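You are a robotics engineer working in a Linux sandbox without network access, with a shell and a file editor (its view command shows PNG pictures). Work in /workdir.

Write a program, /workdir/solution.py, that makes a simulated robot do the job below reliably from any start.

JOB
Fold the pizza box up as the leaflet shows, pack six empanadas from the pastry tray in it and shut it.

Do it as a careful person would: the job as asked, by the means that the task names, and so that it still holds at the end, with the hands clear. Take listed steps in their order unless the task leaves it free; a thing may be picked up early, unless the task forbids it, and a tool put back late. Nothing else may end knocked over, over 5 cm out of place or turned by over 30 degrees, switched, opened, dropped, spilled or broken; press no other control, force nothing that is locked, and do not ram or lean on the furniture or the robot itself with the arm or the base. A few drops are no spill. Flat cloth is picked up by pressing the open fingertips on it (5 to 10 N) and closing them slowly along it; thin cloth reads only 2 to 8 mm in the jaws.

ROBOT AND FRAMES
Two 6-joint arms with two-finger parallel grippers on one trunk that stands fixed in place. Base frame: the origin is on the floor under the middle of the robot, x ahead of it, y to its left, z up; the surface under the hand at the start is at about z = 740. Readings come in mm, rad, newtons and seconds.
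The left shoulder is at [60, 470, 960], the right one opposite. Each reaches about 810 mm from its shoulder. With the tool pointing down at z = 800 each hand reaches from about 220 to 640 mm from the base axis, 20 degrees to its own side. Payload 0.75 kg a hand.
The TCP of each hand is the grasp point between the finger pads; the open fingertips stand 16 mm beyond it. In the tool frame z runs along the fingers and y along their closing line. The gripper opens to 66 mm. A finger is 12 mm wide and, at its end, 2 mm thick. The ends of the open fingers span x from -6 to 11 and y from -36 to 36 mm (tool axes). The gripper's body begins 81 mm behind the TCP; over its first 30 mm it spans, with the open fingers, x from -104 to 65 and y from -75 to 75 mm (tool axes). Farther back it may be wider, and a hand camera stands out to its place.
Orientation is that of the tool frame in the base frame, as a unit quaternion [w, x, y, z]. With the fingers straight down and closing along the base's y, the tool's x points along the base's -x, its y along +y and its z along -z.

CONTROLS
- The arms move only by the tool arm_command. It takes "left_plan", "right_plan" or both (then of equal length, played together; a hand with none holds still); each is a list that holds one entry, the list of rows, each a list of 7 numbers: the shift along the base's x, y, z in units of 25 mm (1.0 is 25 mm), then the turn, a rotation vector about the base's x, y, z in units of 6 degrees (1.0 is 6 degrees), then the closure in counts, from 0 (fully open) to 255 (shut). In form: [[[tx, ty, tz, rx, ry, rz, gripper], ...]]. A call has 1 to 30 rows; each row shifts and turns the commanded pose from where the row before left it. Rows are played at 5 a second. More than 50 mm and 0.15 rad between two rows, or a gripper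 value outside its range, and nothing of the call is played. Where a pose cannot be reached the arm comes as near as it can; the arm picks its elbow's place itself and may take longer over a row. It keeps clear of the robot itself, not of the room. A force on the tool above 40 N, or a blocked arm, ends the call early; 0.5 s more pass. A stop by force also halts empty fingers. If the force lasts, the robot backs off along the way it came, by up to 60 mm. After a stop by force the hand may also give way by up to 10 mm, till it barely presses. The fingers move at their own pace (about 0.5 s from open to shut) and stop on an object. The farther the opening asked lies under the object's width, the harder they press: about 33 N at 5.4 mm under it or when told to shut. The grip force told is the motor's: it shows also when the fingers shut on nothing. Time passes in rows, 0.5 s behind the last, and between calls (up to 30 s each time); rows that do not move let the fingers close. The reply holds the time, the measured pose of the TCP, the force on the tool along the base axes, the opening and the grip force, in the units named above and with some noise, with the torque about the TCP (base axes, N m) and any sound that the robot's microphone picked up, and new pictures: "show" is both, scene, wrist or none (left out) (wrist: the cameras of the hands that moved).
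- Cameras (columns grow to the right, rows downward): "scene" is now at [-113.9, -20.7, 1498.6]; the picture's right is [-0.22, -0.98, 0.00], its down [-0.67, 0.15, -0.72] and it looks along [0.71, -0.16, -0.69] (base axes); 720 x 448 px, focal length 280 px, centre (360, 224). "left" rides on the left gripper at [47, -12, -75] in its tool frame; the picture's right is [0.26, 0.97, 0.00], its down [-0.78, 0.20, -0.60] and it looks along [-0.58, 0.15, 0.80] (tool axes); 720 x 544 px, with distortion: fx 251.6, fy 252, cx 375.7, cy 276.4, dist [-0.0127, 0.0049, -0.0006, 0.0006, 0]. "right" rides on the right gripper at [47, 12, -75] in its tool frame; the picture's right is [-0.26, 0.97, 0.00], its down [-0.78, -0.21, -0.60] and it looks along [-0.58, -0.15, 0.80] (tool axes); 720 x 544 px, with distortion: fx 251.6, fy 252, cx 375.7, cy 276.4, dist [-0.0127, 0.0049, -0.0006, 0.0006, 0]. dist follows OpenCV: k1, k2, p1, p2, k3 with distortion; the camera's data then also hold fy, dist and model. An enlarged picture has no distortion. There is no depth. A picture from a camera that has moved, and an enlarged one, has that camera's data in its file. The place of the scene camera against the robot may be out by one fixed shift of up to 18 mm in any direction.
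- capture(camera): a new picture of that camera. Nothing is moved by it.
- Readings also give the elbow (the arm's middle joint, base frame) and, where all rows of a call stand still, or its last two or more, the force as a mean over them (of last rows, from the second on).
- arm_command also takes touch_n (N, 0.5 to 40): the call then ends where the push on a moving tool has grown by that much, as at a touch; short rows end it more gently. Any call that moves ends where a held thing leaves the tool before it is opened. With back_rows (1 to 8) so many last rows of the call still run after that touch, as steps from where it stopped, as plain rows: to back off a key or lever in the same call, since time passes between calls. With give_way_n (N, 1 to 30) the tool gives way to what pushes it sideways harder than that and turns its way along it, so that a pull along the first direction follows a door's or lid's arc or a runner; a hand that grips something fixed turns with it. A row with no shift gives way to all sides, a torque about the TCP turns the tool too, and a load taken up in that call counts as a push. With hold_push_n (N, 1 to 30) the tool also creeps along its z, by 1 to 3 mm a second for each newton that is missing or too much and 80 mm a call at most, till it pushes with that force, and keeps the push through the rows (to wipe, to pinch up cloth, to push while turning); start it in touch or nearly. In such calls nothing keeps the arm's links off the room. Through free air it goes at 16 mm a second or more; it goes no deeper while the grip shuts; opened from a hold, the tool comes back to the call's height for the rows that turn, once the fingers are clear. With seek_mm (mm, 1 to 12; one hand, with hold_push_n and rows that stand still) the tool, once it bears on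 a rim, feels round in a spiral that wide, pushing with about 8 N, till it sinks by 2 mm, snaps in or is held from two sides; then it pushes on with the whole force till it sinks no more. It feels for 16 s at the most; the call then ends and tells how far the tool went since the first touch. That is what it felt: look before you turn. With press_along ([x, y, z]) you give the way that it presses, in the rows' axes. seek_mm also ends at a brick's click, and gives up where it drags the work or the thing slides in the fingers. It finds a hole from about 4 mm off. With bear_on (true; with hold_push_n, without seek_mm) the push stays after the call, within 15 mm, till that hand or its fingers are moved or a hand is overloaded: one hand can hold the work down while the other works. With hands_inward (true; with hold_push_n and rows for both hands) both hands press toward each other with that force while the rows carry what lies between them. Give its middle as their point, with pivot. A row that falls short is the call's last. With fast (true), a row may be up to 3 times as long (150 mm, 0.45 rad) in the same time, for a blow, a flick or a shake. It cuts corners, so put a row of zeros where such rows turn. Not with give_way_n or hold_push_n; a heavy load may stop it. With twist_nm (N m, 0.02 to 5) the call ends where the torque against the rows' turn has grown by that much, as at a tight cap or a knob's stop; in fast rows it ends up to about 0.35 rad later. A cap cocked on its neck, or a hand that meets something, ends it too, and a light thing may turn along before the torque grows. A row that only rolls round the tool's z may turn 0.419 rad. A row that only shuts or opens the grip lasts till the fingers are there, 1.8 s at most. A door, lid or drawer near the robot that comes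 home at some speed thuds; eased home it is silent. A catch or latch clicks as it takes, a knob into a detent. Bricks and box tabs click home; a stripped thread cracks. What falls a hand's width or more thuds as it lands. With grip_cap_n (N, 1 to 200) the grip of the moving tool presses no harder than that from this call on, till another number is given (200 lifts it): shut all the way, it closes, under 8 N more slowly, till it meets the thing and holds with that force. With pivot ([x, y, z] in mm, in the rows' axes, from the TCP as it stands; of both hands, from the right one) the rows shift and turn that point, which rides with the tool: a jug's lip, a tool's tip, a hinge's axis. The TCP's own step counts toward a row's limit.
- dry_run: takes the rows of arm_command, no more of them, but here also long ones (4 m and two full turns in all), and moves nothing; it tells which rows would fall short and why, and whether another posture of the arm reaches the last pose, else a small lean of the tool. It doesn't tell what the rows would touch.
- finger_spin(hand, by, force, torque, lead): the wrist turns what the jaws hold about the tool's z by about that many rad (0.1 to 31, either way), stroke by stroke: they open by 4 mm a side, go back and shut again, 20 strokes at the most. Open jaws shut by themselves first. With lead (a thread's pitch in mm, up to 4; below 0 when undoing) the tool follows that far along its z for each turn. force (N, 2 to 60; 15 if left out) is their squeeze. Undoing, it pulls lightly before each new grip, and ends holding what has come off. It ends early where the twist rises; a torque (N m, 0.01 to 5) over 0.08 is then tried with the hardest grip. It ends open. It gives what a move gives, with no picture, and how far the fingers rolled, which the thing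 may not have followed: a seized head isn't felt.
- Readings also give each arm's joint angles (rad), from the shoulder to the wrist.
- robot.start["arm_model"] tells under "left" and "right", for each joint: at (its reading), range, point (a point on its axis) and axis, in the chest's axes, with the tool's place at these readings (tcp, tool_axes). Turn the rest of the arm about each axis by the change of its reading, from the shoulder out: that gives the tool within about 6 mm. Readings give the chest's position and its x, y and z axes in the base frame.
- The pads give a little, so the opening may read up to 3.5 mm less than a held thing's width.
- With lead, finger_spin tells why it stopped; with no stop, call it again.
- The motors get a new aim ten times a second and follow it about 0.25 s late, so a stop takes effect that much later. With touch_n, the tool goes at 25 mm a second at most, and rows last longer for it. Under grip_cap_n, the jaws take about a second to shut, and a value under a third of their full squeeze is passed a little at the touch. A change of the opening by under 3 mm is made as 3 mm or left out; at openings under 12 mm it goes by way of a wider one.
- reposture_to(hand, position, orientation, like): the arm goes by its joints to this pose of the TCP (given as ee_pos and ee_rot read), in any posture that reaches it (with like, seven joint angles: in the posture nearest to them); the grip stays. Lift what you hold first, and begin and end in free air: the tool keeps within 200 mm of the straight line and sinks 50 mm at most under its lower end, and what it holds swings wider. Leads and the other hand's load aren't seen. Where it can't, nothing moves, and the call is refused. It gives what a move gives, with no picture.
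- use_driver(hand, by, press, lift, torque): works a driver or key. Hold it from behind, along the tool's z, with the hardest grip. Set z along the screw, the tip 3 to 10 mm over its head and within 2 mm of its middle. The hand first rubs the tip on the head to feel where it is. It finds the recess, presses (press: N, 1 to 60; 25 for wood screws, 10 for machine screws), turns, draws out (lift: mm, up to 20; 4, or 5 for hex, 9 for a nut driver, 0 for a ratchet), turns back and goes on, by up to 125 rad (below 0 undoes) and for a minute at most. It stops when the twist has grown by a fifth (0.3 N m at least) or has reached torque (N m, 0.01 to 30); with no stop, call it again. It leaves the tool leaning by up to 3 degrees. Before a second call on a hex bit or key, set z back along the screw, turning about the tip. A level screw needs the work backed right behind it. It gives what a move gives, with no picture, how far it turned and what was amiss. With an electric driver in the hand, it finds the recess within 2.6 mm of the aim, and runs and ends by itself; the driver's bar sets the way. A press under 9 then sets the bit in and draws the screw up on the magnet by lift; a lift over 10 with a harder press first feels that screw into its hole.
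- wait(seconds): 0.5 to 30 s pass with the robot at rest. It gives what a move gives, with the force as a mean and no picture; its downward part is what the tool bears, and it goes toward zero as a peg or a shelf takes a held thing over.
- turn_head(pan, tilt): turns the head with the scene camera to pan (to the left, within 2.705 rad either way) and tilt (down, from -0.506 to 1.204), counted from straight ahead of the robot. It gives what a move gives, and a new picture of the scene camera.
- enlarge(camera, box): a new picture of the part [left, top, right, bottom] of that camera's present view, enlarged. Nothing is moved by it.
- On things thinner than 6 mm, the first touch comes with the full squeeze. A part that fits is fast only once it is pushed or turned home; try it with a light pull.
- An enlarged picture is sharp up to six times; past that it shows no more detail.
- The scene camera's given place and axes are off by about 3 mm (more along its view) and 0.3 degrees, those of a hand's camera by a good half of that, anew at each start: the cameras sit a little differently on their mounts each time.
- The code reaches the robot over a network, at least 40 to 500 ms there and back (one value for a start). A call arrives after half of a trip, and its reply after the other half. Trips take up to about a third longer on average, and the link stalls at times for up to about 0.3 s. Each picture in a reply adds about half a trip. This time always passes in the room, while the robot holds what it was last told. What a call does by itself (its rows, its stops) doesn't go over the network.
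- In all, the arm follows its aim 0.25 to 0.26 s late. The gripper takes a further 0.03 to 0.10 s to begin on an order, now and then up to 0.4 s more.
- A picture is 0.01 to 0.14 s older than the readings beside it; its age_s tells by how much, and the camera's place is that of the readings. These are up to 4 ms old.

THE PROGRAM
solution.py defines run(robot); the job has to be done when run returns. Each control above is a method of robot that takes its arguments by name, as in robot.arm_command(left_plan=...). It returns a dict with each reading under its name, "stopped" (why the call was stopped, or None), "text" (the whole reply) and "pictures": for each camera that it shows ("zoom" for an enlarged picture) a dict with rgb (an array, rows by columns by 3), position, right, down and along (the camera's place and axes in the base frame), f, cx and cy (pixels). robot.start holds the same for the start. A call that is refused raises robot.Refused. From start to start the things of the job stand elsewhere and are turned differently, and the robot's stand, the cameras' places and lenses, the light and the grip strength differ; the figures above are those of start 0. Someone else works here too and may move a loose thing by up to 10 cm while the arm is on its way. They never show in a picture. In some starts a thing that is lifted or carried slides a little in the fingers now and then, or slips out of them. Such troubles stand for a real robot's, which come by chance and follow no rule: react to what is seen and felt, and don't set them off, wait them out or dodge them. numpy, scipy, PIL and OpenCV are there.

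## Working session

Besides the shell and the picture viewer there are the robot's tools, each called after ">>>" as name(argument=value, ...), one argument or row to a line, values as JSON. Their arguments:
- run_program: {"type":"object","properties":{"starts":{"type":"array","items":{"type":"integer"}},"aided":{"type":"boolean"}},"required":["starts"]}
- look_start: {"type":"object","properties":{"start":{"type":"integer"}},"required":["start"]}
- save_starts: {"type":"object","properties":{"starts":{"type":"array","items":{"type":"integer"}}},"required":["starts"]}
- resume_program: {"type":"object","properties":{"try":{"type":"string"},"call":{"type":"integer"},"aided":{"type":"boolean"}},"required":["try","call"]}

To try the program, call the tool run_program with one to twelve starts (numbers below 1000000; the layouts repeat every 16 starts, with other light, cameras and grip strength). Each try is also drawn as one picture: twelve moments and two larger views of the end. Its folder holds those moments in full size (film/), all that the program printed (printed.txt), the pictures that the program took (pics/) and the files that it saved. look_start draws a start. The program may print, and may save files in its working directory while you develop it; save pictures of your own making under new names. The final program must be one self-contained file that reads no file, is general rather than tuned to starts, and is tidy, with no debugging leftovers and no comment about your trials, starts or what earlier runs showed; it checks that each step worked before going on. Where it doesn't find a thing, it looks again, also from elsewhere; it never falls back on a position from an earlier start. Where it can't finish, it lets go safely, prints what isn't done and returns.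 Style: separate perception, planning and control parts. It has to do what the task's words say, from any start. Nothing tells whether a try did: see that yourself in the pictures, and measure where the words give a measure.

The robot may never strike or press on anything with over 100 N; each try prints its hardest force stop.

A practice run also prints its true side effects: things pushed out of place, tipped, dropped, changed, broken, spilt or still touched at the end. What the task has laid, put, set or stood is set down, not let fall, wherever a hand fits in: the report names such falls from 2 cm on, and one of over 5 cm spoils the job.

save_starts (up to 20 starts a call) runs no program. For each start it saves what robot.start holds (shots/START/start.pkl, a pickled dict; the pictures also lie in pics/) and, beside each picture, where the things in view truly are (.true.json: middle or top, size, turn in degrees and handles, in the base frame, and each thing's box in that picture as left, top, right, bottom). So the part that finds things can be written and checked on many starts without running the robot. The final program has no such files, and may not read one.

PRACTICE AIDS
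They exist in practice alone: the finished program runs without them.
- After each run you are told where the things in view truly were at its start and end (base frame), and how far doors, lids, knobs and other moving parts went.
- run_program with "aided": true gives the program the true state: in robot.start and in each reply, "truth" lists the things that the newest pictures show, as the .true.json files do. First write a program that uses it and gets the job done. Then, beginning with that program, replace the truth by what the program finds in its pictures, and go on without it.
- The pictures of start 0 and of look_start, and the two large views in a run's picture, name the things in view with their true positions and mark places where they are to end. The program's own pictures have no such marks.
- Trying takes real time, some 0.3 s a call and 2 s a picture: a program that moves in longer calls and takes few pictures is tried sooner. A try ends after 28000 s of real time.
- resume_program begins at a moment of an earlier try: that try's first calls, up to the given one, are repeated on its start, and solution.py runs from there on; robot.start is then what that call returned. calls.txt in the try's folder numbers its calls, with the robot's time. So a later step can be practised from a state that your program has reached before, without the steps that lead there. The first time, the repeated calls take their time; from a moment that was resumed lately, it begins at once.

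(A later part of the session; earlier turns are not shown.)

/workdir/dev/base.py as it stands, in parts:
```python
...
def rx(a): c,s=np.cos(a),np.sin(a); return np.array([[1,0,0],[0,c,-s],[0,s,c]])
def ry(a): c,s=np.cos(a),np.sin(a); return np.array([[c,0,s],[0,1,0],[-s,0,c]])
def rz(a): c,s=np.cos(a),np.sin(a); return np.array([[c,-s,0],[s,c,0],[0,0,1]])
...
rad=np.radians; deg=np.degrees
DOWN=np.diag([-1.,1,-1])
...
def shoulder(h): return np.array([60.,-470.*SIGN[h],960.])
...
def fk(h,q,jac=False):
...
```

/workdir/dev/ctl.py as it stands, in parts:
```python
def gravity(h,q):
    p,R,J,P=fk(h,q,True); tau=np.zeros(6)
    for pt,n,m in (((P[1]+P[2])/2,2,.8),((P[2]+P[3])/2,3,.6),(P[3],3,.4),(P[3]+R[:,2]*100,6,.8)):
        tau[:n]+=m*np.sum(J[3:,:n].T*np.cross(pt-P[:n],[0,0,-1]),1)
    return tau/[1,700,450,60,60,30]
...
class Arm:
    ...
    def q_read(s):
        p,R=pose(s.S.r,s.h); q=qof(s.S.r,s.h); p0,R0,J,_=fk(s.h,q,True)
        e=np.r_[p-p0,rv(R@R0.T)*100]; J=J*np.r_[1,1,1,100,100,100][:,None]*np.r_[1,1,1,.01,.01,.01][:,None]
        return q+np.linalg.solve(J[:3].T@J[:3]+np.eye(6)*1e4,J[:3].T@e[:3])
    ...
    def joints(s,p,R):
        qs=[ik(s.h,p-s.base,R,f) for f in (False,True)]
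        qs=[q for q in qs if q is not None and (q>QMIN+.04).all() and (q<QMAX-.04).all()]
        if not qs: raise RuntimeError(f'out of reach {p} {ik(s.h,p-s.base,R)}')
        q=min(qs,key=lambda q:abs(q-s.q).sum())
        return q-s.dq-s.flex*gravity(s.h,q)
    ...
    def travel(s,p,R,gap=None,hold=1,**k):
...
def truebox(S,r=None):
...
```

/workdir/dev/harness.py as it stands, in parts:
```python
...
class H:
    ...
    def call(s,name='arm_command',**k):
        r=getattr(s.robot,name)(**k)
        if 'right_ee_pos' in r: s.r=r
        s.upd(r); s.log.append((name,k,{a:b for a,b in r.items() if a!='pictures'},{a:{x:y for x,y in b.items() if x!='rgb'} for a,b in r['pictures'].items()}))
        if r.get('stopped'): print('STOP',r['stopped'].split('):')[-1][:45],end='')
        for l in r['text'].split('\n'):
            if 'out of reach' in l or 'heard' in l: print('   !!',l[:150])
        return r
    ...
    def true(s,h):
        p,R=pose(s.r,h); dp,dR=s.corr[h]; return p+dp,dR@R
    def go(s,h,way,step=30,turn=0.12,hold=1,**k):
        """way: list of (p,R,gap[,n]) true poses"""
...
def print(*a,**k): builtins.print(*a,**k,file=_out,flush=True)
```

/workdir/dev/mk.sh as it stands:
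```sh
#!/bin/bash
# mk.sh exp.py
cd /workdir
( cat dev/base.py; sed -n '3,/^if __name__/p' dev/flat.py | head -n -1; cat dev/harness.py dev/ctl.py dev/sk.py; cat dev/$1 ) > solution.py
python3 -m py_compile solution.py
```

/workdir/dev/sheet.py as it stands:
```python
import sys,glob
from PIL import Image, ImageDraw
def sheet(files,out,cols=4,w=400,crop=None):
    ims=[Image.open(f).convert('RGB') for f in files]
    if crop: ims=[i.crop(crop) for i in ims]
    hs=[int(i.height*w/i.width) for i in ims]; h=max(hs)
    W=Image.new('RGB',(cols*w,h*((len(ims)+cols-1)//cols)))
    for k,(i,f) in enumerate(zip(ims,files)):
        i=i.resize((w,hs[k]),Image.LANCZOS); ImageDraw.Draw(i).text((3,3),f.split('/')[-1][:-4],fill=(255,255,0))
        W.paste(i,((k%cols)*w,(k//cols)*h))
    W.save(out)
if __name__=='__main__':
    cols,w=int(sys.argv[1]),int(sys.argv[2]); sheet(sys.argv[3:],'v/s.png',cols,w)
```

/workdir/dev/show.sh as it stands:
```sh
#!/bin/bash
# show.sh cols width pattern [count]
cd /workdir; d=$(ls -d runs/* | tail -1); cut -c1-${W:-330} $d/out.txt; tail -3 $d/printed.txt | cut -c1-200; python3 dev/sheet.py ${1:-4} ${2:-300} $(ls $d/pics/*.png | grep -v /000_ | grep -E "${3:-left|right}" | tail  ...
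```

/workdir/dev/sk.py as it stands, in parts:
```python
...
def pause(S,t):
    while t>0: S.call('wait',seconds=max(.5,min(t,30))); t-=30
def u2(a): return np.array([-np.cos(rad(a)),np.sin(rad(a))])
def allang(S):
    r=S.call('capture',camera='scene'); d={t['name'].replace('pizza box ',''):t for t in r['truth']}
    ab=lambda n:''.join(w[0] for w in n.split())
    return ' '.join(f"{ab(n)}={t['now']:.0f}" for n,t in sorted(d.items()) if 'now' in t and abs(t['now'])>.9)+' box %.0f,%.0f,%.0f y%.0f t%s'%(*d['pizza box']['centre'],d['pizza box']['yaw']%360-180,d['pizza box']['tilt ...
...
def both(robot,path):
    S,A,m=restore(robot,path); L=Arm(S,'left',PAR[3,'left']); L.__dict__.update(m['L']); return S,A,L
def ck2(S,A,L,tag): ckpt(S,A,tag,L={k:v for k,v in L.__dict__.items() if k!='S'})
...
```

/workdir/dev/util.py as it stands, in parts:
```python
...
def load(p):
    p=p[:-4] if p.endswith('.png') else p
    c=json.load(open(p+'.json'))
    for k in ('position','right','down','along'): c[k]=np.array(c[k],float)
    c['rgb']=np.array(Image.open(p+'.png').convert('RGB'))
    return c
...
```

>>> resume_program(
  try="runs/046_start3",
  call=475,
  aided=true,
)

```text
start 3: the program ran to its end; ended at 952 s after 42 calls; force stops 0; side effects: emp box right side is still touched; picture: runs/047_start3/film.png
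truly, at the start (base frame, mm): pizza box middle [447.0, -328.0, 741.0], turned -178.0 degrees; empanada middle [448.0, 58.0, 758.0], turned -75.0 degrees; pizza box inside top [447.0, -330.0, 743.0], turned -178.0 degrees; empanada middle [367.0, 41.0, 758.0], turned -81.0 degrees; empanada middle [529.0, 75.0, 758.0], turned -82.0 degrees; empanada middle [506.0, 189.0, 758.0], turned -76.0 degrees; empanada middle [343.0, 155.0, 758.0], turned -74.0 degrees; empanada middle [424.0, 172.0, 758.0], turned -80.0 degrees; pastry tray middle [437.0, 115.0, 746.0], turned -78.0 degrees; pizza box right front ear middle [291.0, -197.0, 741.0], turned to 0.0 degrees (shut 90.0, open 0.0); pizza box wall top middle [440.0, -164.0, 741.0], turned to -0.0 degrees (shut 90.0, open 0.0); pizza box inner wall middle [439.0, -137.0, 741.0], turned to 0.0 degrees (shut 90.0, open 0.0); pizza box front wall middle [442.0, -192.0, 741.0], turned to -0.0 degrees (shut 90.0, open 0.0); pizza box right side middle [296.0, -334.0, 741.0], turned to 0.0 degrees (shut 90.0, open 0.0); pizza box left front ear middle [592.0, -185.0, 741.0], turned to 0.0 degrees (shut 90.0, open 0.0); pizza box right back ear middle [302.0, -470.0, 741.0], turned to 0.0 degrees (shut 90.0, open 0.0)
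truly, at the end (base frame, mm): pizza box middle [428.0, -212.0, 741.0], turned -178.0 degrees; empanada middle [448.0, 58.0, 758.0], turned -75.0 degrees; pizza box inside top [428.0, -214.0, 743.0], turned -178.0 degrees; empanada middle [367.0, 41.0, 758.0], turned -81.0 degrees; empanada middle [529.0, 75.0, 758.0], turned -82.0 degrees; empanada middle [506.0, 189.0, 758.0], turned -76.0 degrees; empanada middle [343.0, 155.0, 758.0], turned -74.0 degrees; empanada middle [424.0, 172.0, 758.0], turned -80.0 degrees; pizza box right side middle [301.0, -216.0, 766.0], turned to 89.6 degrees (shut 90.0, open 0.0); pizza box right front ear middle [327.0, -107.0, 766.0], turned to 89.6 degrees (shut 90.0, open 0.0); pizza box inner wall middle [425.0, -108.0, 766.0], turned to 86.0 degrees (shut 90.0, open 0.0); pizza box wall top middle [424.0, -104.0, 790.0], turned to 93.2 degrees (shut 90.0, open 0.0); pizza box front wall middle [424.0, -100.0, 766.0], turned to 89.4 degrees (shut 90.0, open 0.0); pizza box right back ear middle [332.0, -326.0, 766.0], turned to 84.3 degrees (shut 90.0, open 0.0); pizza box right lid wing middle [314.0, -474.0, 806.0], turned to 90.0 degrees (shut 90.0, open 0.0); pizza box lid middle [436.0, -473.0, 786.0], turned to 2.2 degrees (shut 90.0, open 0.0)
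truly, parts that move: pizza box right front ear turns from 90 (shut) to 0 (open) degrees: 0 at the start, 0 to 89.6 on the way, 89.6 at the end; pizza box wall top turns from 90 (shut) to 0 (open) degrees: -0 at the start, -0 to 93.3 on the way, 93.2 at the end; pizza box inner wall turns from 90 (shut) to 0 (open) degrees: 0 at the start, 0 to 86 on the way, 86 at the end; pizza box front wall turns from 90 (shut) to 0 (open) degrees: -0 at the start, -0 to 89.4 on the way, 89.4 at the end; pizza box right side turns from 90 (shut) to 0 (open) degrees: 0 at the start, 0 to 89.9 on the way, 89.6 at the end; pizza box left front ear turns from 90 (shut) to 0 (open) degrees: 0 at the start, 0 to 0 on the way, 0 at the end; pizza box right back ear turns from 90 (shut) to 0 (open) degrees: 0 at the start, 0 to 87.3 on the way, 84.3 at the end; pizza box left side turns from 90 (shut) to 0 (open) degrees: 89.6 at the start, 89.6 to 89.6 on the way, 89.6 at the end
```

```bash
cd /workdir; W=260 bash dev/show.sh 3 420 "left|right|scene" 0 >/dev/null 2>&1; cut -c1-260 runs/047_start3/out.txt; python3 dev/sheet.py 3 460 runs/047_start3/film/0[5-9]* runs/047_start3/film/10*; tail -3 runs/047_start3/calls.txt
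```

```text
drag [ 415. -324.] 2.0
drag [ 433. -213.] 1.6
drag [ 429. -214.] 1.0
L at R [  -4. -291.   80.] F [-0.  0. -3.] g 0.0 L [-127.   40.   29.] F [-5.  8.  0.] g 36.4 fw=89 iw=86 llw=95 lf=101 rbe=83 rfe=90 rlw=96 rs=90 wt=93 box 429,-214,742 y1 t0
L holds R [  -4. -291.   80.] F [-0.  1. -4.] g 0.0 L [-128.   39.   30.] F [-1. -2. 14.] g 2.0 fw=89 iw=86 llw=95 lf=101 rbe=83 rfe=90 rlw=96 rs=90 wt=93 box 427,-215,742 y1 t0
R holds R [-120. -311.   16.] F [-2.  2.  4.] g 2.5 L [-128.   39.   30.] F [-1. -2. 10.] g 2.0 fw=89 iw=86 lf=101 rbe=83 rfe=90 rlw=91 rs=90 wt=93 box 428,-213,742 y2 t0
12 R [-120. -303.   57.] F [ 2. -1. -5.] g 2.4 L [-128.   39.   30.] F [-1.  1. 14.] g 2.0 bw=8 fw=89 iw=86 l=5 lf=101 rbe=83 rfe=90 rlw=90 rs=90 wt=93 box 428,-213,742 y2 t0
24 R [-120. -286.   95.] F [-3. -2. -5.] g 2.4 L [-128.   39.   30.] F [-1.  3. 14.] g 2.0 bw=15 fw=89 iw=86 l=11 lf=101 rbe=83 rfe=90 rlw=90 rs=90 wt=93 box 428,-213,742 y2 t0
40 R [-120. -254.  138.] F [-0. -4. -3.] g 2.4 L [-128.   39.   30.] F [-1.  2. 15.] g 2.0 bw=28 fw=89 iw=86 l=14 lf=101 rbe=84 rfe=90 rlw=91 rs=90 wt=93 box 428,-213,741 y2 t0
56 R [-120. -210.  172.] F [-4. -5.  1.] g 2.4 L [-128.   39.   30.] F [-1.  2. 14.] g 2.0 bw=44 fw=89 iw=86 l=14 lf=101 rbe=86 rfe=90 rlw=91 rs=90 wt=93 box 428,-213,741 y2 t0
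72 R [-120. -157.  192.] F [-5. -6.  3.] g 2.5 L [-128.   40.   30.] F [-1.  0. 14.] g 2.0 bw=58 fw=89 iw=86 l=17 lf=101 rbe=87 rfe=90 rlw=92 rs=90 wt=93 box 428,-212,741 y2 t0
back R [-119. -247.  144.] F [5. 1. 1.] g 2.4 L [-128.   40.   30.] F [-1.  3. 15.] g 2.0 bw=33 fw=89 iw=86 l=10 lf=101 rbe=85 rfe=90 rlw=90 rs=90 wt=93 box 428,-212,742 y2 t0
off R [-119. -225.  211.] F [ 0. -0. -4.] g 26.4 L [-128.   40.   30.] F [-1.  1. 14.] g 2.0 fw=89 iw=86 l=2 rbe=84 rfe=90 rlw=90 rs=90 wt=93 box 428,-212,741 y2 t0
CKPT back t 951.7 calls 42
515 950.3 s arm_command
516 951.7 s arm_command
517 951.9 s capture
```

View /workdir/v/s.png

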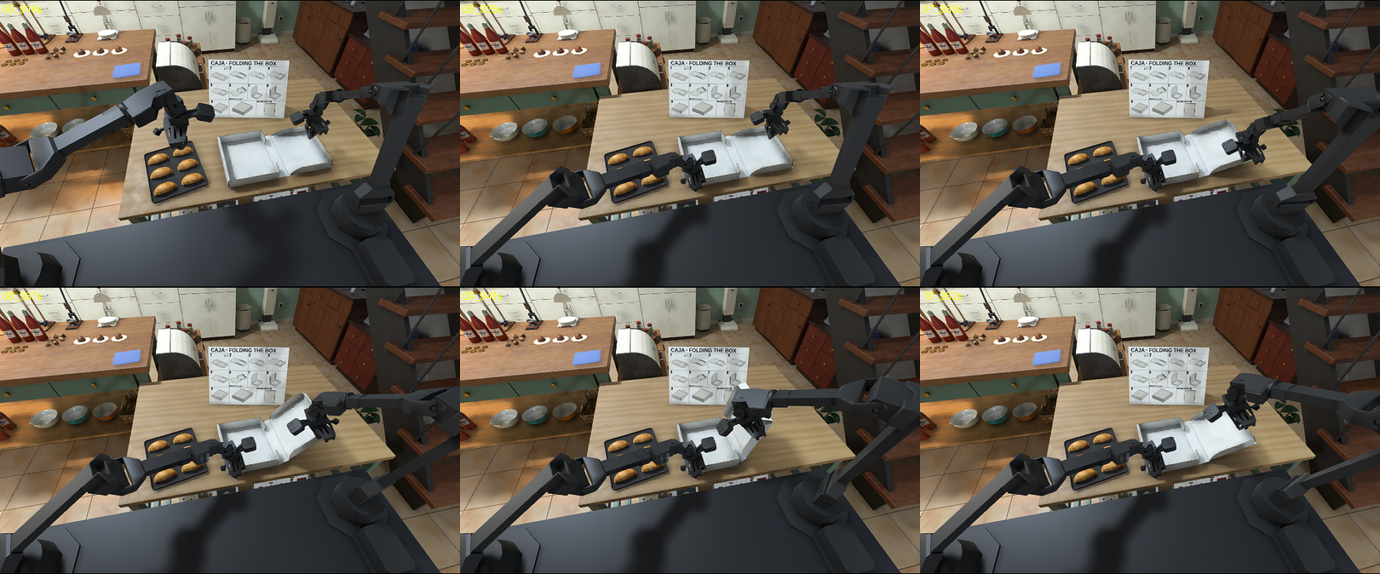

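```bash
cd /workdir; cat dev/r3.py; python3 - <<'E'
import json
t=json.load(open('shots/3/pics/000_scene.true.json')) if __import__('os').path.exists('shots/3/pics/000_scene.true.json') else None
import glob; print(glob.glob('shots/3/*'),glob.glob('shots/3/*/*'))
E
```

```text
import sys,json,glob; sys.path.insert(0,'/workdir/dev')
from base import *
def truth(s):
    T=[]
    for f in glob.glob(f'shots/{s}/pics/*.true.json'):
        d=json.load(open(f)); T+=d if isinstance(d,list) else d['things']
    return T
def lean(h,c,yaw):
    best=None
    for tl in (0,8,-8):
      for la in sorted(range(-60,61,2),key=abs):
        R=rz(rad(yaw))@rx(rad(tl))@ry(rad(la))@DOWN
        p=np.array([c[0],c[1],752.])-R@[0,0,12]; w=p-199.7*R[:,2]-shoulder(h)
        if np.linalg.norm(w)<592 and (best is None or abs(la)+abs(tl)<abs(best[0])+abs(best[1])): best=(la,tl); break
    return 'xx' if best is None else f'{abs(best[0])}'+("t" if best[1] else '')
if __name__=='__main__':
  for s in range(16):
    T=truth(s); E={tuple(t['centre']):t for t in T if t['name']=='empanada'}
    E=sorted(E.values(),key=lambda t:np.hypot(t['centre'][0]-60,t['centre'][1]+470))
    tr=[t for t in T if t['name']=='pastry tray']; lf=[t for t in T if 'leaflet' in t['name']]
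    print(s,tr and (tr[0]['centre'][:2],tr[0]['yaw']),'|',' '.join(f"({t['centre'][0]:.0f},{t['centre'][1]:.0f},{t['yaw']:.0f} R{lean('right',t['centre'],t['yaw'])} L{lean('left',t['centre'],t['yaw'])})" for t in E),lf and (lf[0]['centre'],lf[0]['yaw']))
  print(lf[0])
['shots/3/start.pkl', 'shots/3/pics'] ['shots/3/pics/000_scene.png', 'shots/3/pics/000_left.json', 'shots/3/pics/000_left.png', 'shots/3/pics/000_scene.json', 'shots/3/pics/000_scene.true.json', 'shots/3/pics/000_right.true.json', 'shots/3/pics/000_right.png', 'shots/3/pics/000_left.true.json', 'shots/3/pics/000_right.json']
```

```bash
cd /workdir; python3 - <<'E'
import cv2,numpy as np
ims=[cv2.imread(f'shots/{s}/pics/000_left.png') for s in (3,1,6,10)]
cv2.imwrite('v/s.png',np.vstack([np.hstack(ims[:2]),np.hstack(ims[2:])]))
E
python3 dev/r3.py | cut -c1-260; grep -o '"name": "empanada"[^}]*}' shots/3/pics/000_left.true.json | head -2
```

```text
0 ([447.0, 163.0], -93.0) | (360,110,-96 R20 L0) (443,105,-90 R38 L0) (526,100,-97 R56t L2) (367,226,-89 Rxx L0) (450,221,-95 Rxx L0) (533,216,-91 Rxx L0) []
1 ([435.0, 113.0], 4.0) | (382,26,8 R0 L0) (377,109,2 R28t L0) (498,33,1 R24t L12) (493,116,7 Rxx L0) (372,192,6 Rxx L0) (488,199,0 Rxx L0) []
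2 ([391.0, 164.0], 79.0) | (298,124,81 R14 L0) (380,107,77 R20 L0) (461,91,83 R34 L0) (321,237,75 R54 L0) (403,221,82 Rxx L0) (484,204,76 Rxx L0) []
3 ([437.0, 115.0], -78.0) | (367,41,-81 R2 L0) (448,58,-75 R20t L0) (343,155,-74 R30t L0) (529,75,-82 Rxx L8) (424,172,-80 Rxx L0) (506,189,-76 Rxx L0) []
4 ([495.0, 110.0], -95.0) | (406,60,-98 R14 L0) (489,52,-92 R32 L4) (571,44,-99 R52t L34t) (417,176,-91 R60 L0) (500,168,-97 Rxx L0) (582,160,-93 Rxx L0t) []
5 ([450.0, 42.0], -92.0) | (365,-13,-95 R0 L0) (448,-16,-89 R2 L12) (368,103,-88 R20 L0) (531,-18,-96 R24 L32t) (451,100,-94 R36 L0) (534,98,-90 Rxx L6) []
6 ([333.0, 46.0], -95.0) | (245,-3,-98 R0 L0) (327,-11,-92 R0 L0) (410,-19,-99 R0 L4) (256,112,-91 R8 L0) (338,104,-97 R14 L0) (421,96,-93 R28 L0) []
7 ([396.0, 198.0], -88.0) | (315,137,-91 R20 L0) (398,140,-85 R40 L0) (481,143,-92 Rxx L0) (311,253,-84 Rxx L0) (394,256,-90 Rxx L0) (476,259,-86 Rxx L0) []
8 ([389.0, 41.0], -87.0) | (309,-22,-90 R0 L0) (392,-17,-84 R0 L0) (303,94,-83 R8 L0) (475,-13,-91 R10 L18) (385,98,-89 R22 L0) (468,103,-85 R40t L0) []
9 ([328.0, 92.0], -93.0) | (242,39,-96 R0 L0) (325,34,-90 R0 L0) (408,30,-97 R6 L0) (248,155,-89 R18 L0) (331,150,-95 R26 L0) (414,146,-91 R44 L0) []
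10 ([405.0, 110.0], 174.0) | (339,34,170 R0 L0) (454,22,176 R8t L2) (347,116,177 R40t L0) (463,105,172 Rxx L0) (356,199,171 Rxx L0) (471,187,178 Rxx L0) []
11 [] | (419,59,-94 R16 L0) (502,57,-88 R32t L6) (422,175,-87 Rxx L0) (585,55,-95 Rxx L34t) (505,173,-93 Rxx L0) (588,171,-89 Rxx L0t) []
12 ([321.0, 112.0], -90.0) | (237,54,-93 R0 L0) (320,54,-87 R0 L0) (403,53,-94 R12 L0) (237,170,-86 R22 L0) (320,170,-92 R32 L0) (403,169,-88 R54 L0) []
13 ([338.0, 91.0], -87.0) | (258,29,-90 R0 L0) (341,33,-84 R0 L0) (423,37,-91 R12 L0) (252,145,-83 R16 L0) (335,149,-89 R28 L0) (418,153,-85 R46t L0) ([670.0, -224.0, 873.0], -94.0)
14 ([326.0, 154.0], -101.0) | (232,114,-104 R6 L0) (314,98,-98 R10 L0) (395,81,-105 R16 L0) (255,228,-97 R42 L0) (337,211,-103 R46 L0) (418,195,-99 R58t L0) []
15 ([354.0, 150.0], -97.0) | (264,103,-100 R6 L0) (347,92,-94 R12 L0) (429,82,-101 R22 L0) (279,218,-93 R42 L0) (361,207,-99 R50 L0) (444,197,-95 Rxx L0) []
"name": "empanada", "centre": [448.0, 58.0, 758.0], "size": [95.0, 47.0, 28.0], "yaw": -75.0, "tilt": 0, "foot_top_z": [744.0, 772.0], "box": [280, 187, 344, 218]}
"name": "empanada", "centre": [367.0, 41.0, 758.0], "size": [95.0, 47.0, 29.0], "yaw": -81.0, "tilt": 0, "foot_top_z": [744.0, 773.0], "box": [264, 122, 340, 163]}Traceback (most recent call last):
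  File "/workdir/dev/r3.py", line 22, in <module>
    print(lf[0])
          ~~^^^
IndexError: list index out of range
```

View /workdir/v/s.png

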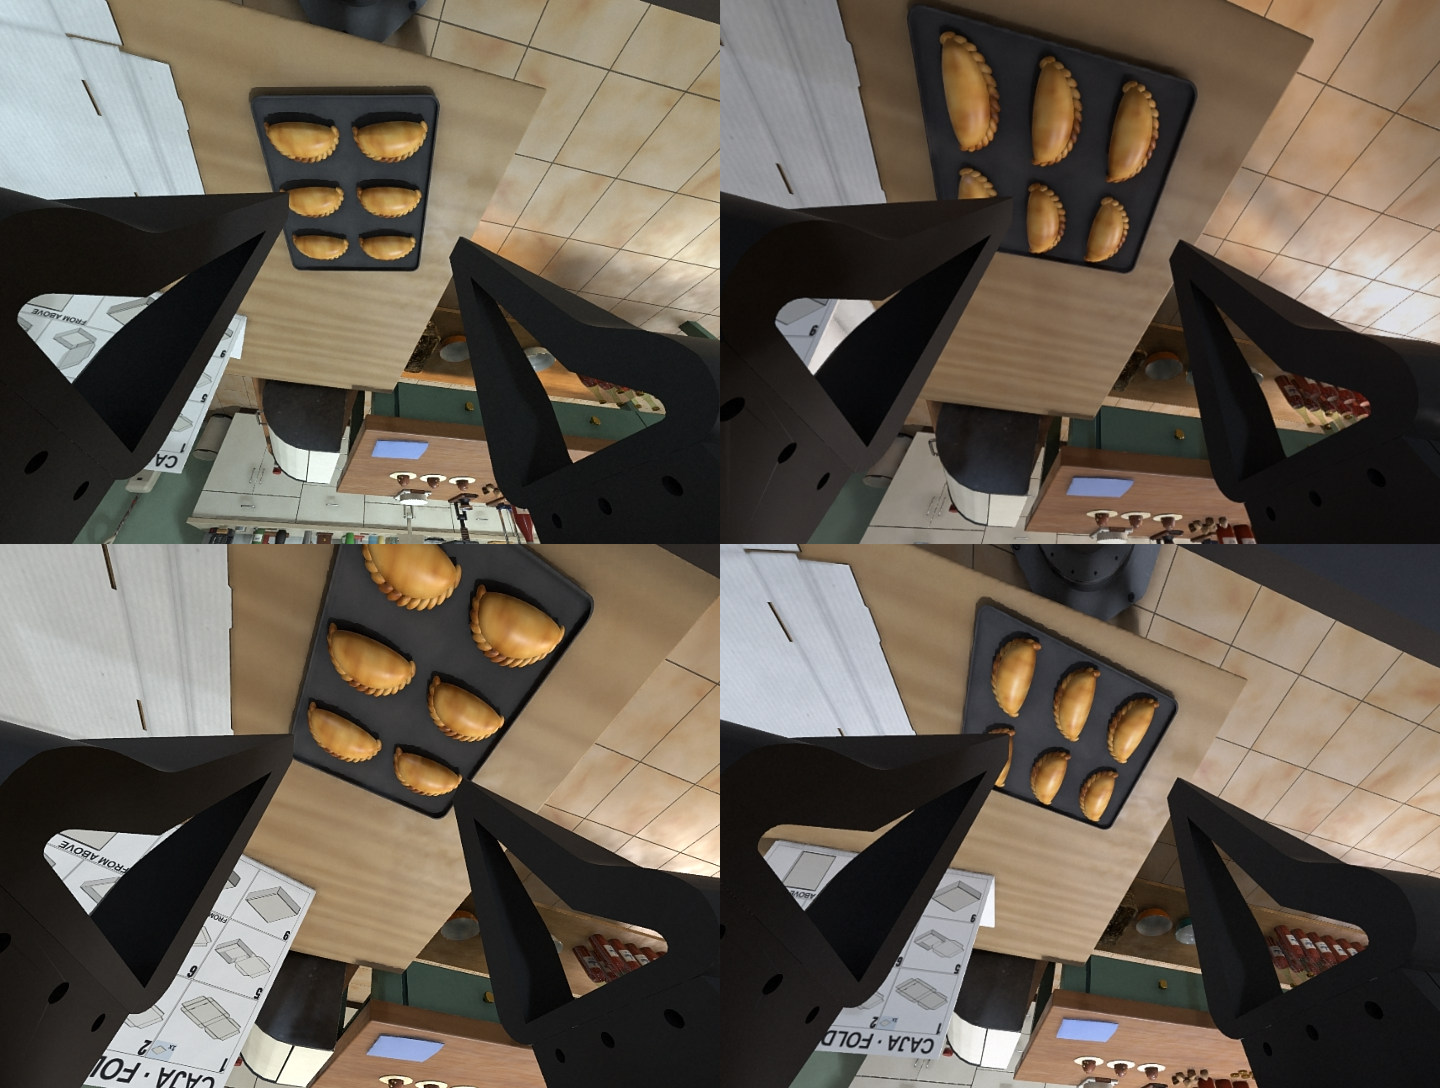

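```bash
cd /workdir; cat >> dev/sk.py <<'E'
def emps(S): return [(np.array(t['centre']),t['yaw'],t['tilt']) for t in S.call('capture',camera='scene')['truth'] if t['name']=='empanada']
def grip_pose(c,yaw,lean,spin):
    R=rz(rad(yaw))@ry(rad(lean))@rz(rad(spin))@DOWN
    return np.array([c[0],c[1],c[2]-4.])-R@[0,0,8],R
def reach(A,p,R):
    if np.linalg.norm(p-199.7*R[:,2]-shoulder(A.h))>586: return None
    try: return A.joints(p,R)
    except RuntimeError: return None
def plan_move(A,c,yaw,c2,yaw2,maxlean=34):
    best=None
    for lean in range(-maxlean,maxlean+1,2):
        for spin in (0,180):
            for t in (0,180):
                a,b=grip_pose(c,yaw,lean,spin),grip_pose(c2,yaw2+t,lean,spin); qa,qb=reach(A,*a),reach(A,*b)
                if qa is None or qb is None: continue
                cost=abs(lean)+5*abs(qa-qb).sum()+3*abs(qa[5])+3*abs(qb[5])
                if best is None or cost<best[0]: best=(cost,a,b,lean)
    return best
def move_emp(S,A,a,b,cap=4):
    up=lambda q,z,g:(q[0]+[0,0,z],q[1],g)
    A.travel(*up(a,90,66)); A.go([up(a,40,66)],free=True); A.go([up(a,8,66)],free=True); A.go([up(a,0,66)],free=True)
    r=A.go([up(a,0,0)],hold=6,grip_cap_n=cap); print(' grip',r[A.h+'_finger_gap'],r[A.h+'_finger_force'],end='')
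    r=A.go([up(a,90,0)],show='wrist'); print(' up',r[A.h+'_finger_gap'],r[A.h+'_finger_force'],[(t['centre'],t['tilt']) for t in r['truth'] if t['name']=='empanada' and t['centre'][2]>790],end='')
    r=A.travel(*up(b,90,0)); A.go([up(b,25,0)],free=True); A.go([up(b,8,0)],free=True); r=A.go([up(b,0,0)]); print(' down',r[A.h+'_finger_gap'],A.true()[0]-b[0])
    A.go([up(b,0,56)],hold=2,grip_cap_n=200); A.go([up(b,90,56)])
E
cat > dev/e36.py <<'E'
def run(robot):
    S,A,L=both(robot,'/workdir/runs/047_start3/ck_back.pkl')
    p,R=L.goal; L.go([(p,R,0),(p,R,30)],hold=2,grip_cap_n=200); L.go([(p+[0,10,70],R,30)]); Lhome=(np.array([300,330,960.]),rz(rad(-90))@DOWN,66); L.travel(*Lhome)
    org,yaw=truebox(S); B=rz(rad(yaw)); Rhome=(np.array([380,-250,1000.]),DOWN,66); A.travel(*Rhome)
    E=sorted(emps(S),key=lambda e:np.hypot(e[0][0]-60,e[0][1]+470)); print(E); first=E[0]
    for e,(X,Y) in zip(E,[(52,-68),(-52,-68),(52,-8),(-52,-8),(52,52),(-52,52)]):
        slot=org+B@[X,Y,17]; m=plan_move(A,e[0],e[1],slot,yaw)
        if m is None:
            k=plan_move(L,e[0],e[1],first[0],first[1]); print('relay',k[3],end=''); move_emp(S,L,k[1],k[2]); L.travel(*Lhome)
            e=min(emps(S),key=lambda e:np.linalg.norm(e[0]-first[0])); print(e); m=plan_move(A,e[0],e[1],slot,yaw)
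        print('pack',m[3],end=''); move_emp(S,A,m[1],m[2])
    A.travel(*Rhome,show='both'); print([((B.T@(e[0]-org)).round(),e[1],e[2]) for e in emps(S)],allang(S))
    ck2(S,A,L,'packed')
E
bash dev/mk.sh e36.py
```

```text
(no output)
```

>>> resume_program(
  try="runs/047_start3",
  call=516,
  aided=true,
)

```text
start 3: the program crashed; ended at 1136 s after 110 calls; force stops 0; side effects: none; picture: runs/048_start3/film.png
truly, at the start (base frame, mm): pizza box middle [447.0, -328.0, 741.0], turned -178.0 degrees; empanada middle [448.0, 58.0, 758.0], turned -75.0 degrees; pizza box inside top [447.0, -330.0, 743.0], turned -178.0 degrees; empanada middle [367.0, 41.0, 758.0], turned -81.0 degrees; empanada middle [529.0, 75.0, 758.0], turned -82.0 degrees; empanada middle [506.0, 189.0, 758.0], turned -76.0 degrees; empanada middle [343.0, 155.0, 758.0], turned -74.0 degrees; empanada middle [424.0, 172.0, 758.0], turned -80.0 degrees; pastry tray middle [437.0, 115.0, 746.0], turned -78.0 degrees; pizza box right front ear middle [291.0, -197.0, 741.0], turned to 0.0 degrees (shut 90.0, open 0.0); pizza box wall top middle [440.0, -164.0, 741.0], turned to -0.0 degrees (shut 90.0, open 0.0); pizza box inner wall middle [439.0, -137.0, 741.0], turned to 0.0 degrees (shut 90.0, open 0.0); pizza box front wall middle [442.0, -192.0, 741.0], turned to -0.0 degrees (shut 90.0, open 0.0); pizza box right side middle [296.0, -334.0, 741.0], turned to 0.0 degrees (shut 90.0, open 0.0); pizza box left front ear middle [592.0, -185.0, 741.0], turned to 0.0 degrees (shut 90.0, open 0.0); pizza box right back ear middle [302.0, -470.0, 741.0], turned to 0.0 degrees (shut 90.0, open 0.0)
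truly, at the end (base frame, mm): pizza box middle [430.0, -201.0, 741.0], turned -179.0 degrees; empanada middle [482.0, -275.0, 757.0], turned -179.0 degrees; pizza box inside top [430.0, -202.0, 743.0], turned -179.0 degrees; empanada middle [377.0, -283.0, 757.0], turned -179.0 degrees; empanada middle [479.0, -213.0, 757.0], turned -178.0 degrees; empanada middle [373.0, -221.0, 757.0], turned -178.0 degrees; empanada middle [421.0, 175.0, 758.0], turned -78.0 degrees; empanada middle [507.0, 192.0, 758.0], turned -76.0 degrees; pizza box right side middle [303.0, -202.0, 766.0], turned to 89.5 degrees (shut 90.0, open 0.0); pizza box right back ear middle [331.0, -315.0, 766.0], turned to 78.9 degrees (shut 90.0, open 0.0); pizza box wall top middle [429.0, -92.0, 790.0], turned to 93.2 degrees (shut 90.0, open 0.0); pizza box inner wall middle [429.0, -96.0, 766.0], turned to 86.0 degrees (shut 90.0, open 0.0); pizza box back wall middle [431.0, -336.0, 748.0], turned to 15.2 degrees (shut 90.0, open 0.0); pizza box front wall middle [429.0, -89.0, 766.0], turned to 89.4 degrees (shut 90.0, open 0.0); pizza box left back ear middle [530.0, -310.0, 766.0], turned to 84.7 degrees (shut 90.0, open 0.0); pizza box left side middle [556.0, -199.0, 766.0], turned to 89.6 degrees (shut 90.0, open 0.0)
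truly, parts that move: pizza box right front ear turns from 90 (shut) to 0 (open) degrees: 0 at the start, 0 to 89.6 on the way, 89.6 at the end; pizza box wall top turns from 90 (shut) to 0 (open) degrees: -0 at the start, -0 to 93.2 on the way, 93.2 at the end; pizza box inner wall turns from 90 (shut) to 0 (open) degrees: 0 at the start, 0 to 86 on the way, 86 at the end; pizza box front wall turns from 90 (shut) to 0 (open) degrees: -0 at the start, -0 to 89.4 on the way, 89.4 at the end; pizza box right side turns from 90 (shut) to 0 (open) degrees: 0 at the start, 0 to 89.8 on the way, 89.5 at the end; pizza box left front ear turns from 90 (shut) to 0 (open) degrees: 0 at the start, 0 to 0 on the way, 0 at the end; pizza box right back ear turns from 90 (shut) to 0 (open) degrees: 0 at the start, 0 to 87.3 on the way, 78.9 at the end; pizza box lid flap turns from 90 (shut) to 0 (open) degrees: 100.9 at the start, 100.8 to 100.9 on the way, 100.8 at the end
Traceback (most recent call last):
  File "solution.py", line 533, in run
    print('pack',m[3],end=''); move_emp(S,A,m[1],m[2])
                 ~^^^
TypeError: 'NoneType' object is not subscriptable
```

```bash
cd /workdir; cut -c1-420 runs/048_start3/out.txt;  python3 dev/sheet.py 3 460 runs/048_start3/film/0[3-9]* runs/048_start3/film/1*; tail -3 runs/048_start3/calls.txt
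```

```text
[(array([367.,  41., 758.]), -81.0, 0), (array([448.,  58., 758.]), -75.0, 0), (array([343., 155., 758.]), -74.0, 0), (array([529.,  75., 758.]), -82.0, 0), (array([424., 172., 758.]), -80.0, 0), (array([506., 189., 758.]), -76.0, 0)]
pack 4 grip 46.5 3.3 up 44.7 4.9 [([365.0, 41.0, 846.0], 0)] down 44.9 [-0.38 -1.53  2.91]
relay 0 grip 53.2 2.5 up 45.3 3.4 [([451.0, 56.0, 848.0], 2)] down 45.4 [-1.    0.56  2.34]
(array([365.,  40., 758.]), -81.0, 0)
pack 4 grip 46.1 4.3 up 45.3 3.3 [([366.0, 41.0, 845.0], 0)] down 45.3 [-1.71 -1.04 -0.08]
relay 0 grip 45.5 5.5 up 45.0 3.7 [([341.0, 154.0, 850.0], 0)] down 45.0 [ 0.29  0.57 -0.14]
(array([366.,  42., 758.]), -81.0, 0)
pack 4 grip 46.8 5.0 up 45.5 2.1 [([365.0, 43.0, 846.0], 0)] down 44.8 [ 0.48 -0.26  0.33]
relay -12 grip 46.8 3.3 up 45.1 3.2 [([529.0, 75.0, 848.0], 0)] down 45.1 [ 0.41 -0.38  0.68]
(array([365.,  40., 758.]), -81.0, 0)
pack 4 grip 46.5 2.2 up 45.3 3.1 [([360.0, 41.0, 845.0], 0)] down 45.2 [-2.15 -1.81  0.22]
relay 0 grip 49.2 2.7 up 24.2 0.0 [] down 0.7 [-1.51  0.96 -0.02]
(array([421., 175., 758.]), -78.0, 0)
624 1132.6 s arm_command
625 1135.8 s arm_command
626 1135.9 s capture
```

View /workdir/v/s.png

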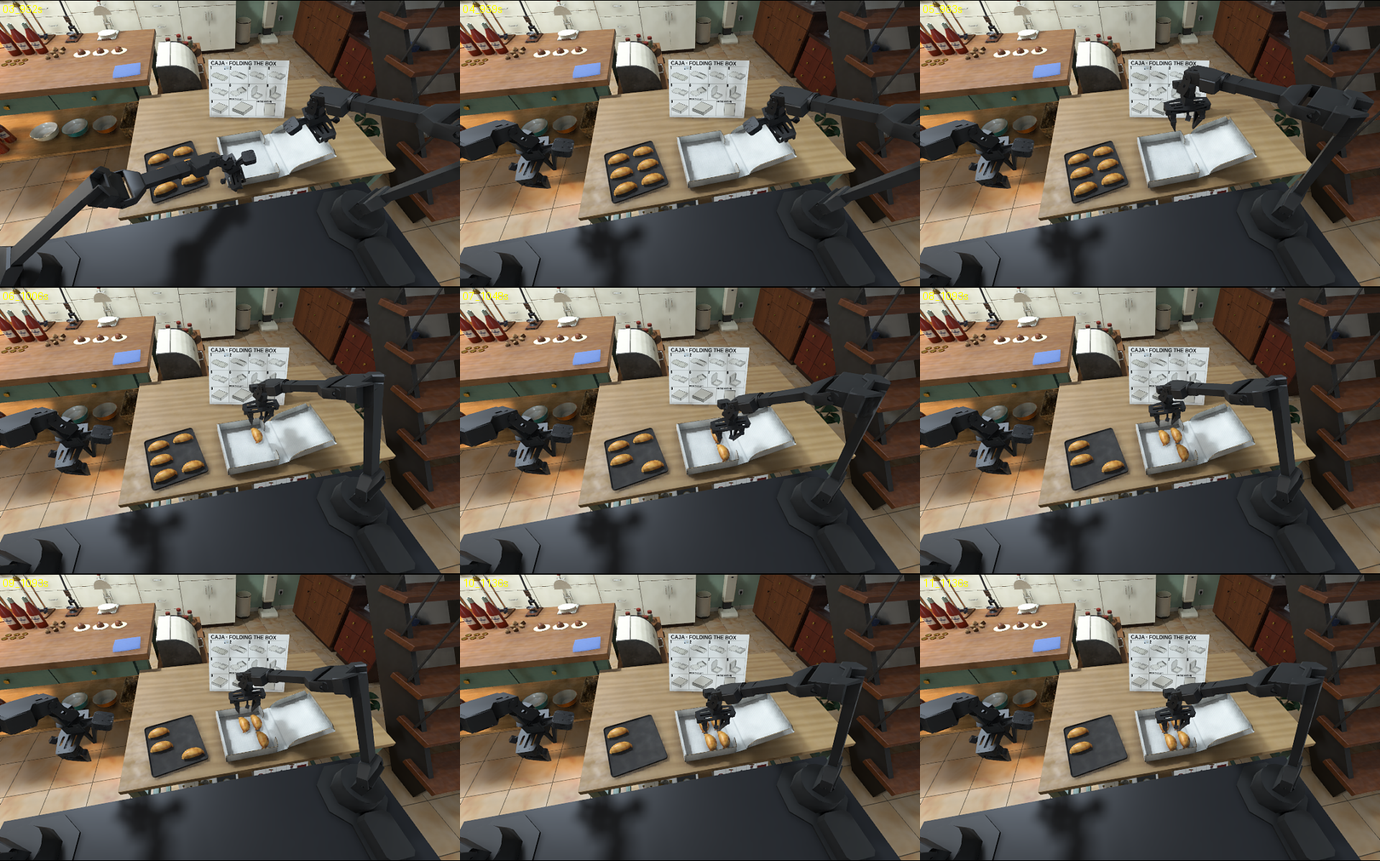

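```bash
cd /workdir; cat >> dev/sk.py <<'E'
def rejoin_arm(A):
    h=A.h; S=A.S; A.q=A.q_read(); A.cmd=fk(h,A.q-SAG*gravity(h,A.q)); A.goal=A.true(); A.bias=(np.zeros(3),np.eye(3)); A.gap=S.r[h+'_finger_gap']; A.W=np.zeros(6); A.load=np.zeros(6)
def lidang(S):
    T={}
    for c in ('scene','right','left'):
        T.update({t['name'].replace('pizza box ',''):t for t in S.call('capture',camera=c)['truth']})
        if 'back wall' in T and 'lid' in T: break
    ab=lambda n:''.join(w[0] for w in n.split())
    return ' '.join(f"{ab(n)}={t['now']:.1f}" for n,t in sorted(T.items()) if 'now' in t and any(w in n for w in ('lid','back','side')))+(' box %.0f,%.0f,%.0f'%tuple(T['pizza box']['centre']) if 'pizza box' in T else '')
E
cat > dev/e37.py <<'E'
def run(robot):
    S,A,L=both(robot,'/workdir/runs/047_start3/ck_back.pkl'); rejoin_arm(A); rejoin_arm(L)
    A.travel(np.array([400,-400,1020.]),rz(rad(90))@DOWN,0)
    org,yaw=truebox(S); B=rz(rad(yaw)); print(lidang(S))
    def tip(Y,z,lean=45,N=0):
        R=B@rx(rad(lean))@rz(rad(90))@DOWN; return org+B@[0,Y,z]-16*R[:,2],R,0,np.r_[0,0,-N,0,0,0]
    def on(bw,l,s=188,N=0):
        P=np.array([-111.6,1.5])+49.3*u2(bw)+s*u2(bw+l)+2*u2(bw+l-90); return tip(*P,np.interp(bw+l,[60,150],[45,15]),N)
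    def rep(n): p,R=A.true(); print(n,(B.T@(p+16*R[:,2]-org)).round(),(B.T@S.r['right_force']).round(),lidang(S))
    A.travel(*tip(-420,190)[:3]); A.go([tip(-400,90)],free=True); A.go([tip(-345,35)],free=True,show='both'); rep('under')
    k0=(8,0)
    for k in ((30,8),(60,12),(90,12),(90,30),(90,42)):
        A.go([on(*(np.array(k0)+(np.array(k)-k0)*t)) for t in (.25,.5,.75,1)],step=15); rep(k); k0=k
    ck2(S,A,L,'half')
    for l in (50,58,66,74,80,85,89):
        A.go([on(90,l)],step=8,show='scene'); rep(l)
    A.go([on(90,90,N=8)],hold=3); rep('press'); pause(S,10); rep('wait')
    A.go([on(90,90),on(90,87)]); rep(87)
    p,R=A.goal; A.go([(p+[0,0,40],R,0)],step=6); rep('40'); A.go([(p+[0,0,200],R,0)],step=12); rep('off'); pause(S,10); rep('off')
    ck2(S,A,L,'shut')
E
bash dev/mk.sh e37.py
```

```text
(no output)
```

>>> resume_program(
  try="runs/048_start3",
  call=625,
  aided=true,
)

```text
start 3: the program ran to its end; ended at 1203 s after 63 calls; force stops 0; side effects: none; picture: runs/049_start3/film.png
truly, at the start (base frame, mm): pizza box middle [447.0, -328.0, 741.0], turned -178.0 degrees; empanada middle [448.0, 58.0, 758.0], turned -75.0 degrees; pizza box inside top [447.0, -330.0, 743.0], turned -178.0 degrees; empanada middle [367.0, 41.0, 758.0], turned -81.0 degrees; empanada middle [529.0, 75.0, 758.0], turned -82.0 degrees; empanada middle [506.0, 189.0, 758.0], turned -76.0 degrees; empanada middle [343.0, 155.0, 758.0], turned -74.0 degrees; empanada middle [424.0, 172.0, 758.0], turned -80.0 degrees; pastry tray middle [437.0, 115.0, 746.0], turned -78.0 degrees; pizza box right front ear middle [291.0, -197.0, 741.0], turned to 0.0 degrees (shut 90.0, open 0.0); pizza box wall top middle [440.0, -164.0, 741.0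], turned to -0.0 degrees (shut 90.0, open 0.0); pizza box inner wall middle [439.0, -137.0, 741.0], turned to 0.0 degrees (shut 90.0, open 0.0); pizza box front wall middle [442.0, -192.0, 741.0], turned to -0.0 degrees (shut 90.0, open 0.0); pizza box right side middle [296.0, -334.0, 741.0], turned to 0.0 degrees (shut 90.0, open 0.0); pizza box left front ear middle [592.0, -185.0, 741.0], turned to 0.0 degrees (shut 90.0, open 0.0); pizza box right back ear middle [302.0, -470.0, 741.0], turned to 0.0 degrees (shut 90.0, open 0.0)
truly, at the end (base frame, mm): pizza box middle [428.0, -194.0, 741.0], turned -179.0 degrees; pizza box inside top [428.0, -196.0, 743.0], turned -179.0 degrees; empanada middle [478.0, -215.0, 757.0], turned -179.0 degrees; empanada middle [375.0, -221.0, 757.0], turned -177.0 degrees; empanada middle [364.0, 43.0, 758.0], turned -81.0 degrees; empanada middle [452.0, 61.0, 758.0], turned -75.0 degrees; empanada middle [509.0, 191.0, 758.0], turned -76.0 degrees; pizza box lid flap middle [427.0, -125.0, 887.0], turned to 100.6 degrees (shut 90.0, open 0.0); pizza box lid middle [428.0, -222.0, 848.0], turned to 64.3 degrees (shut 90.0, open 0.0); pizza box wall top middle [427.0, -86.0, 791.0], turned to 87.0 degrees (shut 90.0, open 0.0); pizza box right lid wing middle [306.0, -210.0, 833.0], turned to 90.0 degrees (shut 90.0, open 0.0); pizza box left lid wing middle [549.0, -207.0, 833.0], turned to 94.9 degrees (shut 90.0, open 0.0); pizza box inner wall middle [427.0, -90.0, 767.0], turned to 92.2 degrees (shut 90.0, open 0.0); pizza box front wall middle [427.0, -82.0, 766.0], turned to 89.4 degrees (shut 90.0, open 0.0); pizza box right side middle [301.0, -196.0, 766.0], turned to 89.4 degrees (shut 90.0, open 0.0); pizza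 box left side middle [555.0, -193.0, 766.0], turned to 89.5 degrees (shut 90.0, open 0.0)
truly, parts that move: pizza box right front ear turns from 90 (shut) to 0 (open) degrees: 0 at the start, 0 to 89.6 on the way, 89.6 at the end; pizza box wall top turns from 90 (shut) to 0 (open) degrees: -0 at the start, -0 to 93.2 on the way, 87 at the end; pizza box inner wall turns from 90 (shut) to 0 (open) degrees: 0 at the start, 0 to 92.2 on the way, 92.2 at the end; pizza box front wall turns from 90 (shut) to 0 (open) degrees: -0 at the start, -0 to 89.4 on the way, 89.4 at the end; pizza box right side turns from 90 (shut) to 0 (open) degrees: 0 at the start, 0 to 89.6 on the way, 89.4 at the end; pizza box left front ear turns from 90 (shut) to 0 (open) degrees: 0 at the start, 0 to 0 on the way, 0 at the end; pizza box right back ear turns from 90 (shut) to 0 (open) degrees: 0 at the start, 0 to 90 on the way, 89.1 at the end; pizza box right lid wing turns from 90 (shut) to 0 (open) degrees: 90 at the start, 90 to 90 on the way, 90 at the end
```

```bash
cd /workdir; cut -c1-260 runs/049_start3/out.txt;  python3 dev/sheet.py 3 460 runs/049_start3/film/0[3-9]* runs/049_start3/film/1*; tail -3 runs/049_start3/calls.txt
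```

```text
bw=15.1 lbe=84.6 llw=94.9 l=2.4 lf=100.7 rbe=78.8 rlw=90.0 box 428,-195,741
under [  -1. -346.   34.] [ 2. -1.  2.] bw=15.1 lbe=84.6 llw=94.9 l=2.4 lf=100.7 rbe=78.8 rlw=90.0 box 428,-195,741
(30, 8) [   1. -305.  138.] [ 5. -4. -2.] bw=24.1 lbe=84.6 llw=94.9 l=18.6 lf=100.7 rbe=80.5 rlw=90.0 box 428,-195,741
(60, 12) [  -0. -196.  220.] [ 2. -2. -2.] bw=58.4 lbe=87.4 llw=94.9 ls=89.6 l=14.7 lf=100.7 rbe=87.0 rlw=90.0 box 428,-194,741
(90, 12) [  1. -75. 234.] [-4. -3.  0.] bw=87.8 lbe=89.4 llw=94.9 ls=89.6 l=15.4 lf=100.7 rbe=89.4 rlw=90.0 box 428,-194,741
(90, 30) [  2. -20. 214.] [-4. -3.  1.] bw=90.5 llw=94.9 ls=89.6 l=29.8 lf=100.7 rbe=90.0 rlw=90.0 rs=89.0 box 428,-194,741
(90, 42) [  2.  12. 191.] [-4. -3.  0.] bw=90.5 llw=94.9 ls=89.6 l=42.0 lf=100.7 rlw=90.0 rs=89.0 box 428,-194,741
CKPT half t 1158.9 calls 17
50 [  2.  31. 172.] [-5. -4. -0.] llw=94.9 ls=89.6 l=50.1 lf=100.7 rlw=90.0 rs=89.0 box 428,-194,741
58 [  3.  47. 151.] [-3. -4.  0.] llw=94.9 ls=89.6 l=58.0 lf=100.7 rlw=90.0 rs=89.0 box 428,-194,741
66 [  3.  59. 129.] [-4. -5.  0.] llw=94.9 ls=89.6 l=65.9 lf=100.7 rlw=90.0 rs=89.0 box 428,-194,741
74 [  1.  69. 103.] [-3. -3.  2.] llw=94.9 ls=89.6 l=74.1 lf=100.7 rbe=90.0 rlw=90.0 rs=89.0 box 428,-194,741
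80 [ 2. 74. 85.] [2. 0. 2.] llw=94.9 ls=89.5 l=80.3 lf=100.7 rbe=90.0 rlw=90.0 rs=89.0 box 428,-194,741
85 [ 2. 76. 69.] [1. 1. 3.] llw=94.9 ls=89.5 l=85.6 lf=100.7 rlw=90.0 rs=89.0 box 428,-194,741
89 [ 2. 77. 55.] [ 0. -0.  2.] llw=94.9 ls=89.5 l=89.9 lf=100.6 rlw=90.0 rs=89.2 box 428,-194,741
press [ 0. 75. 50.] [ 2. -0. 16.] llw=94.9 ls=89.5 l=91.5 lf=101.1 rlw=90.0 rs=89.4 box 428,-194,741
wait [ 0. 75. 50.] [ 2.  1. 16.] llw=94.9 ls=89.5 l=91.5 lf=101.8 rlw=90.0 rs=89.4 box 428,-194,741
87 [ 2. 76. 62.] [-0.  1. -2.] bw=89.5 llw=94.9 ls=89.5 l=88.6 lf=100.6 rlw=90.0 rs=89.4 box 428,-194,741
40 [  1.  76. 101.] [-0.  0. -3.] llw=94.9 ls=89.5 l=79.8 lf=100.6 rbe=89.3 rlw=90.0 rs=89.4 box 428,-194,741
off [  1.  76. 262.] [-0.  0. -3.] bw=83.0 llw=94.9 ls=89.5 l=64.3 lf=100.6 rlw=90.0 rs=89.4 box 428,-194,741
off [  1.  76. 262.] [-1.  0. -3.] bw=83.0 llw=94.9 ls=89.5 l=64.3 lf=100.6 rlw=90.0 rs=89.4 box 428,-194,741
CKPT shut t 1202.9 calls 63
686 1192.3 s capture
687 1202.9 s wait
688 1203.0 s capture
```

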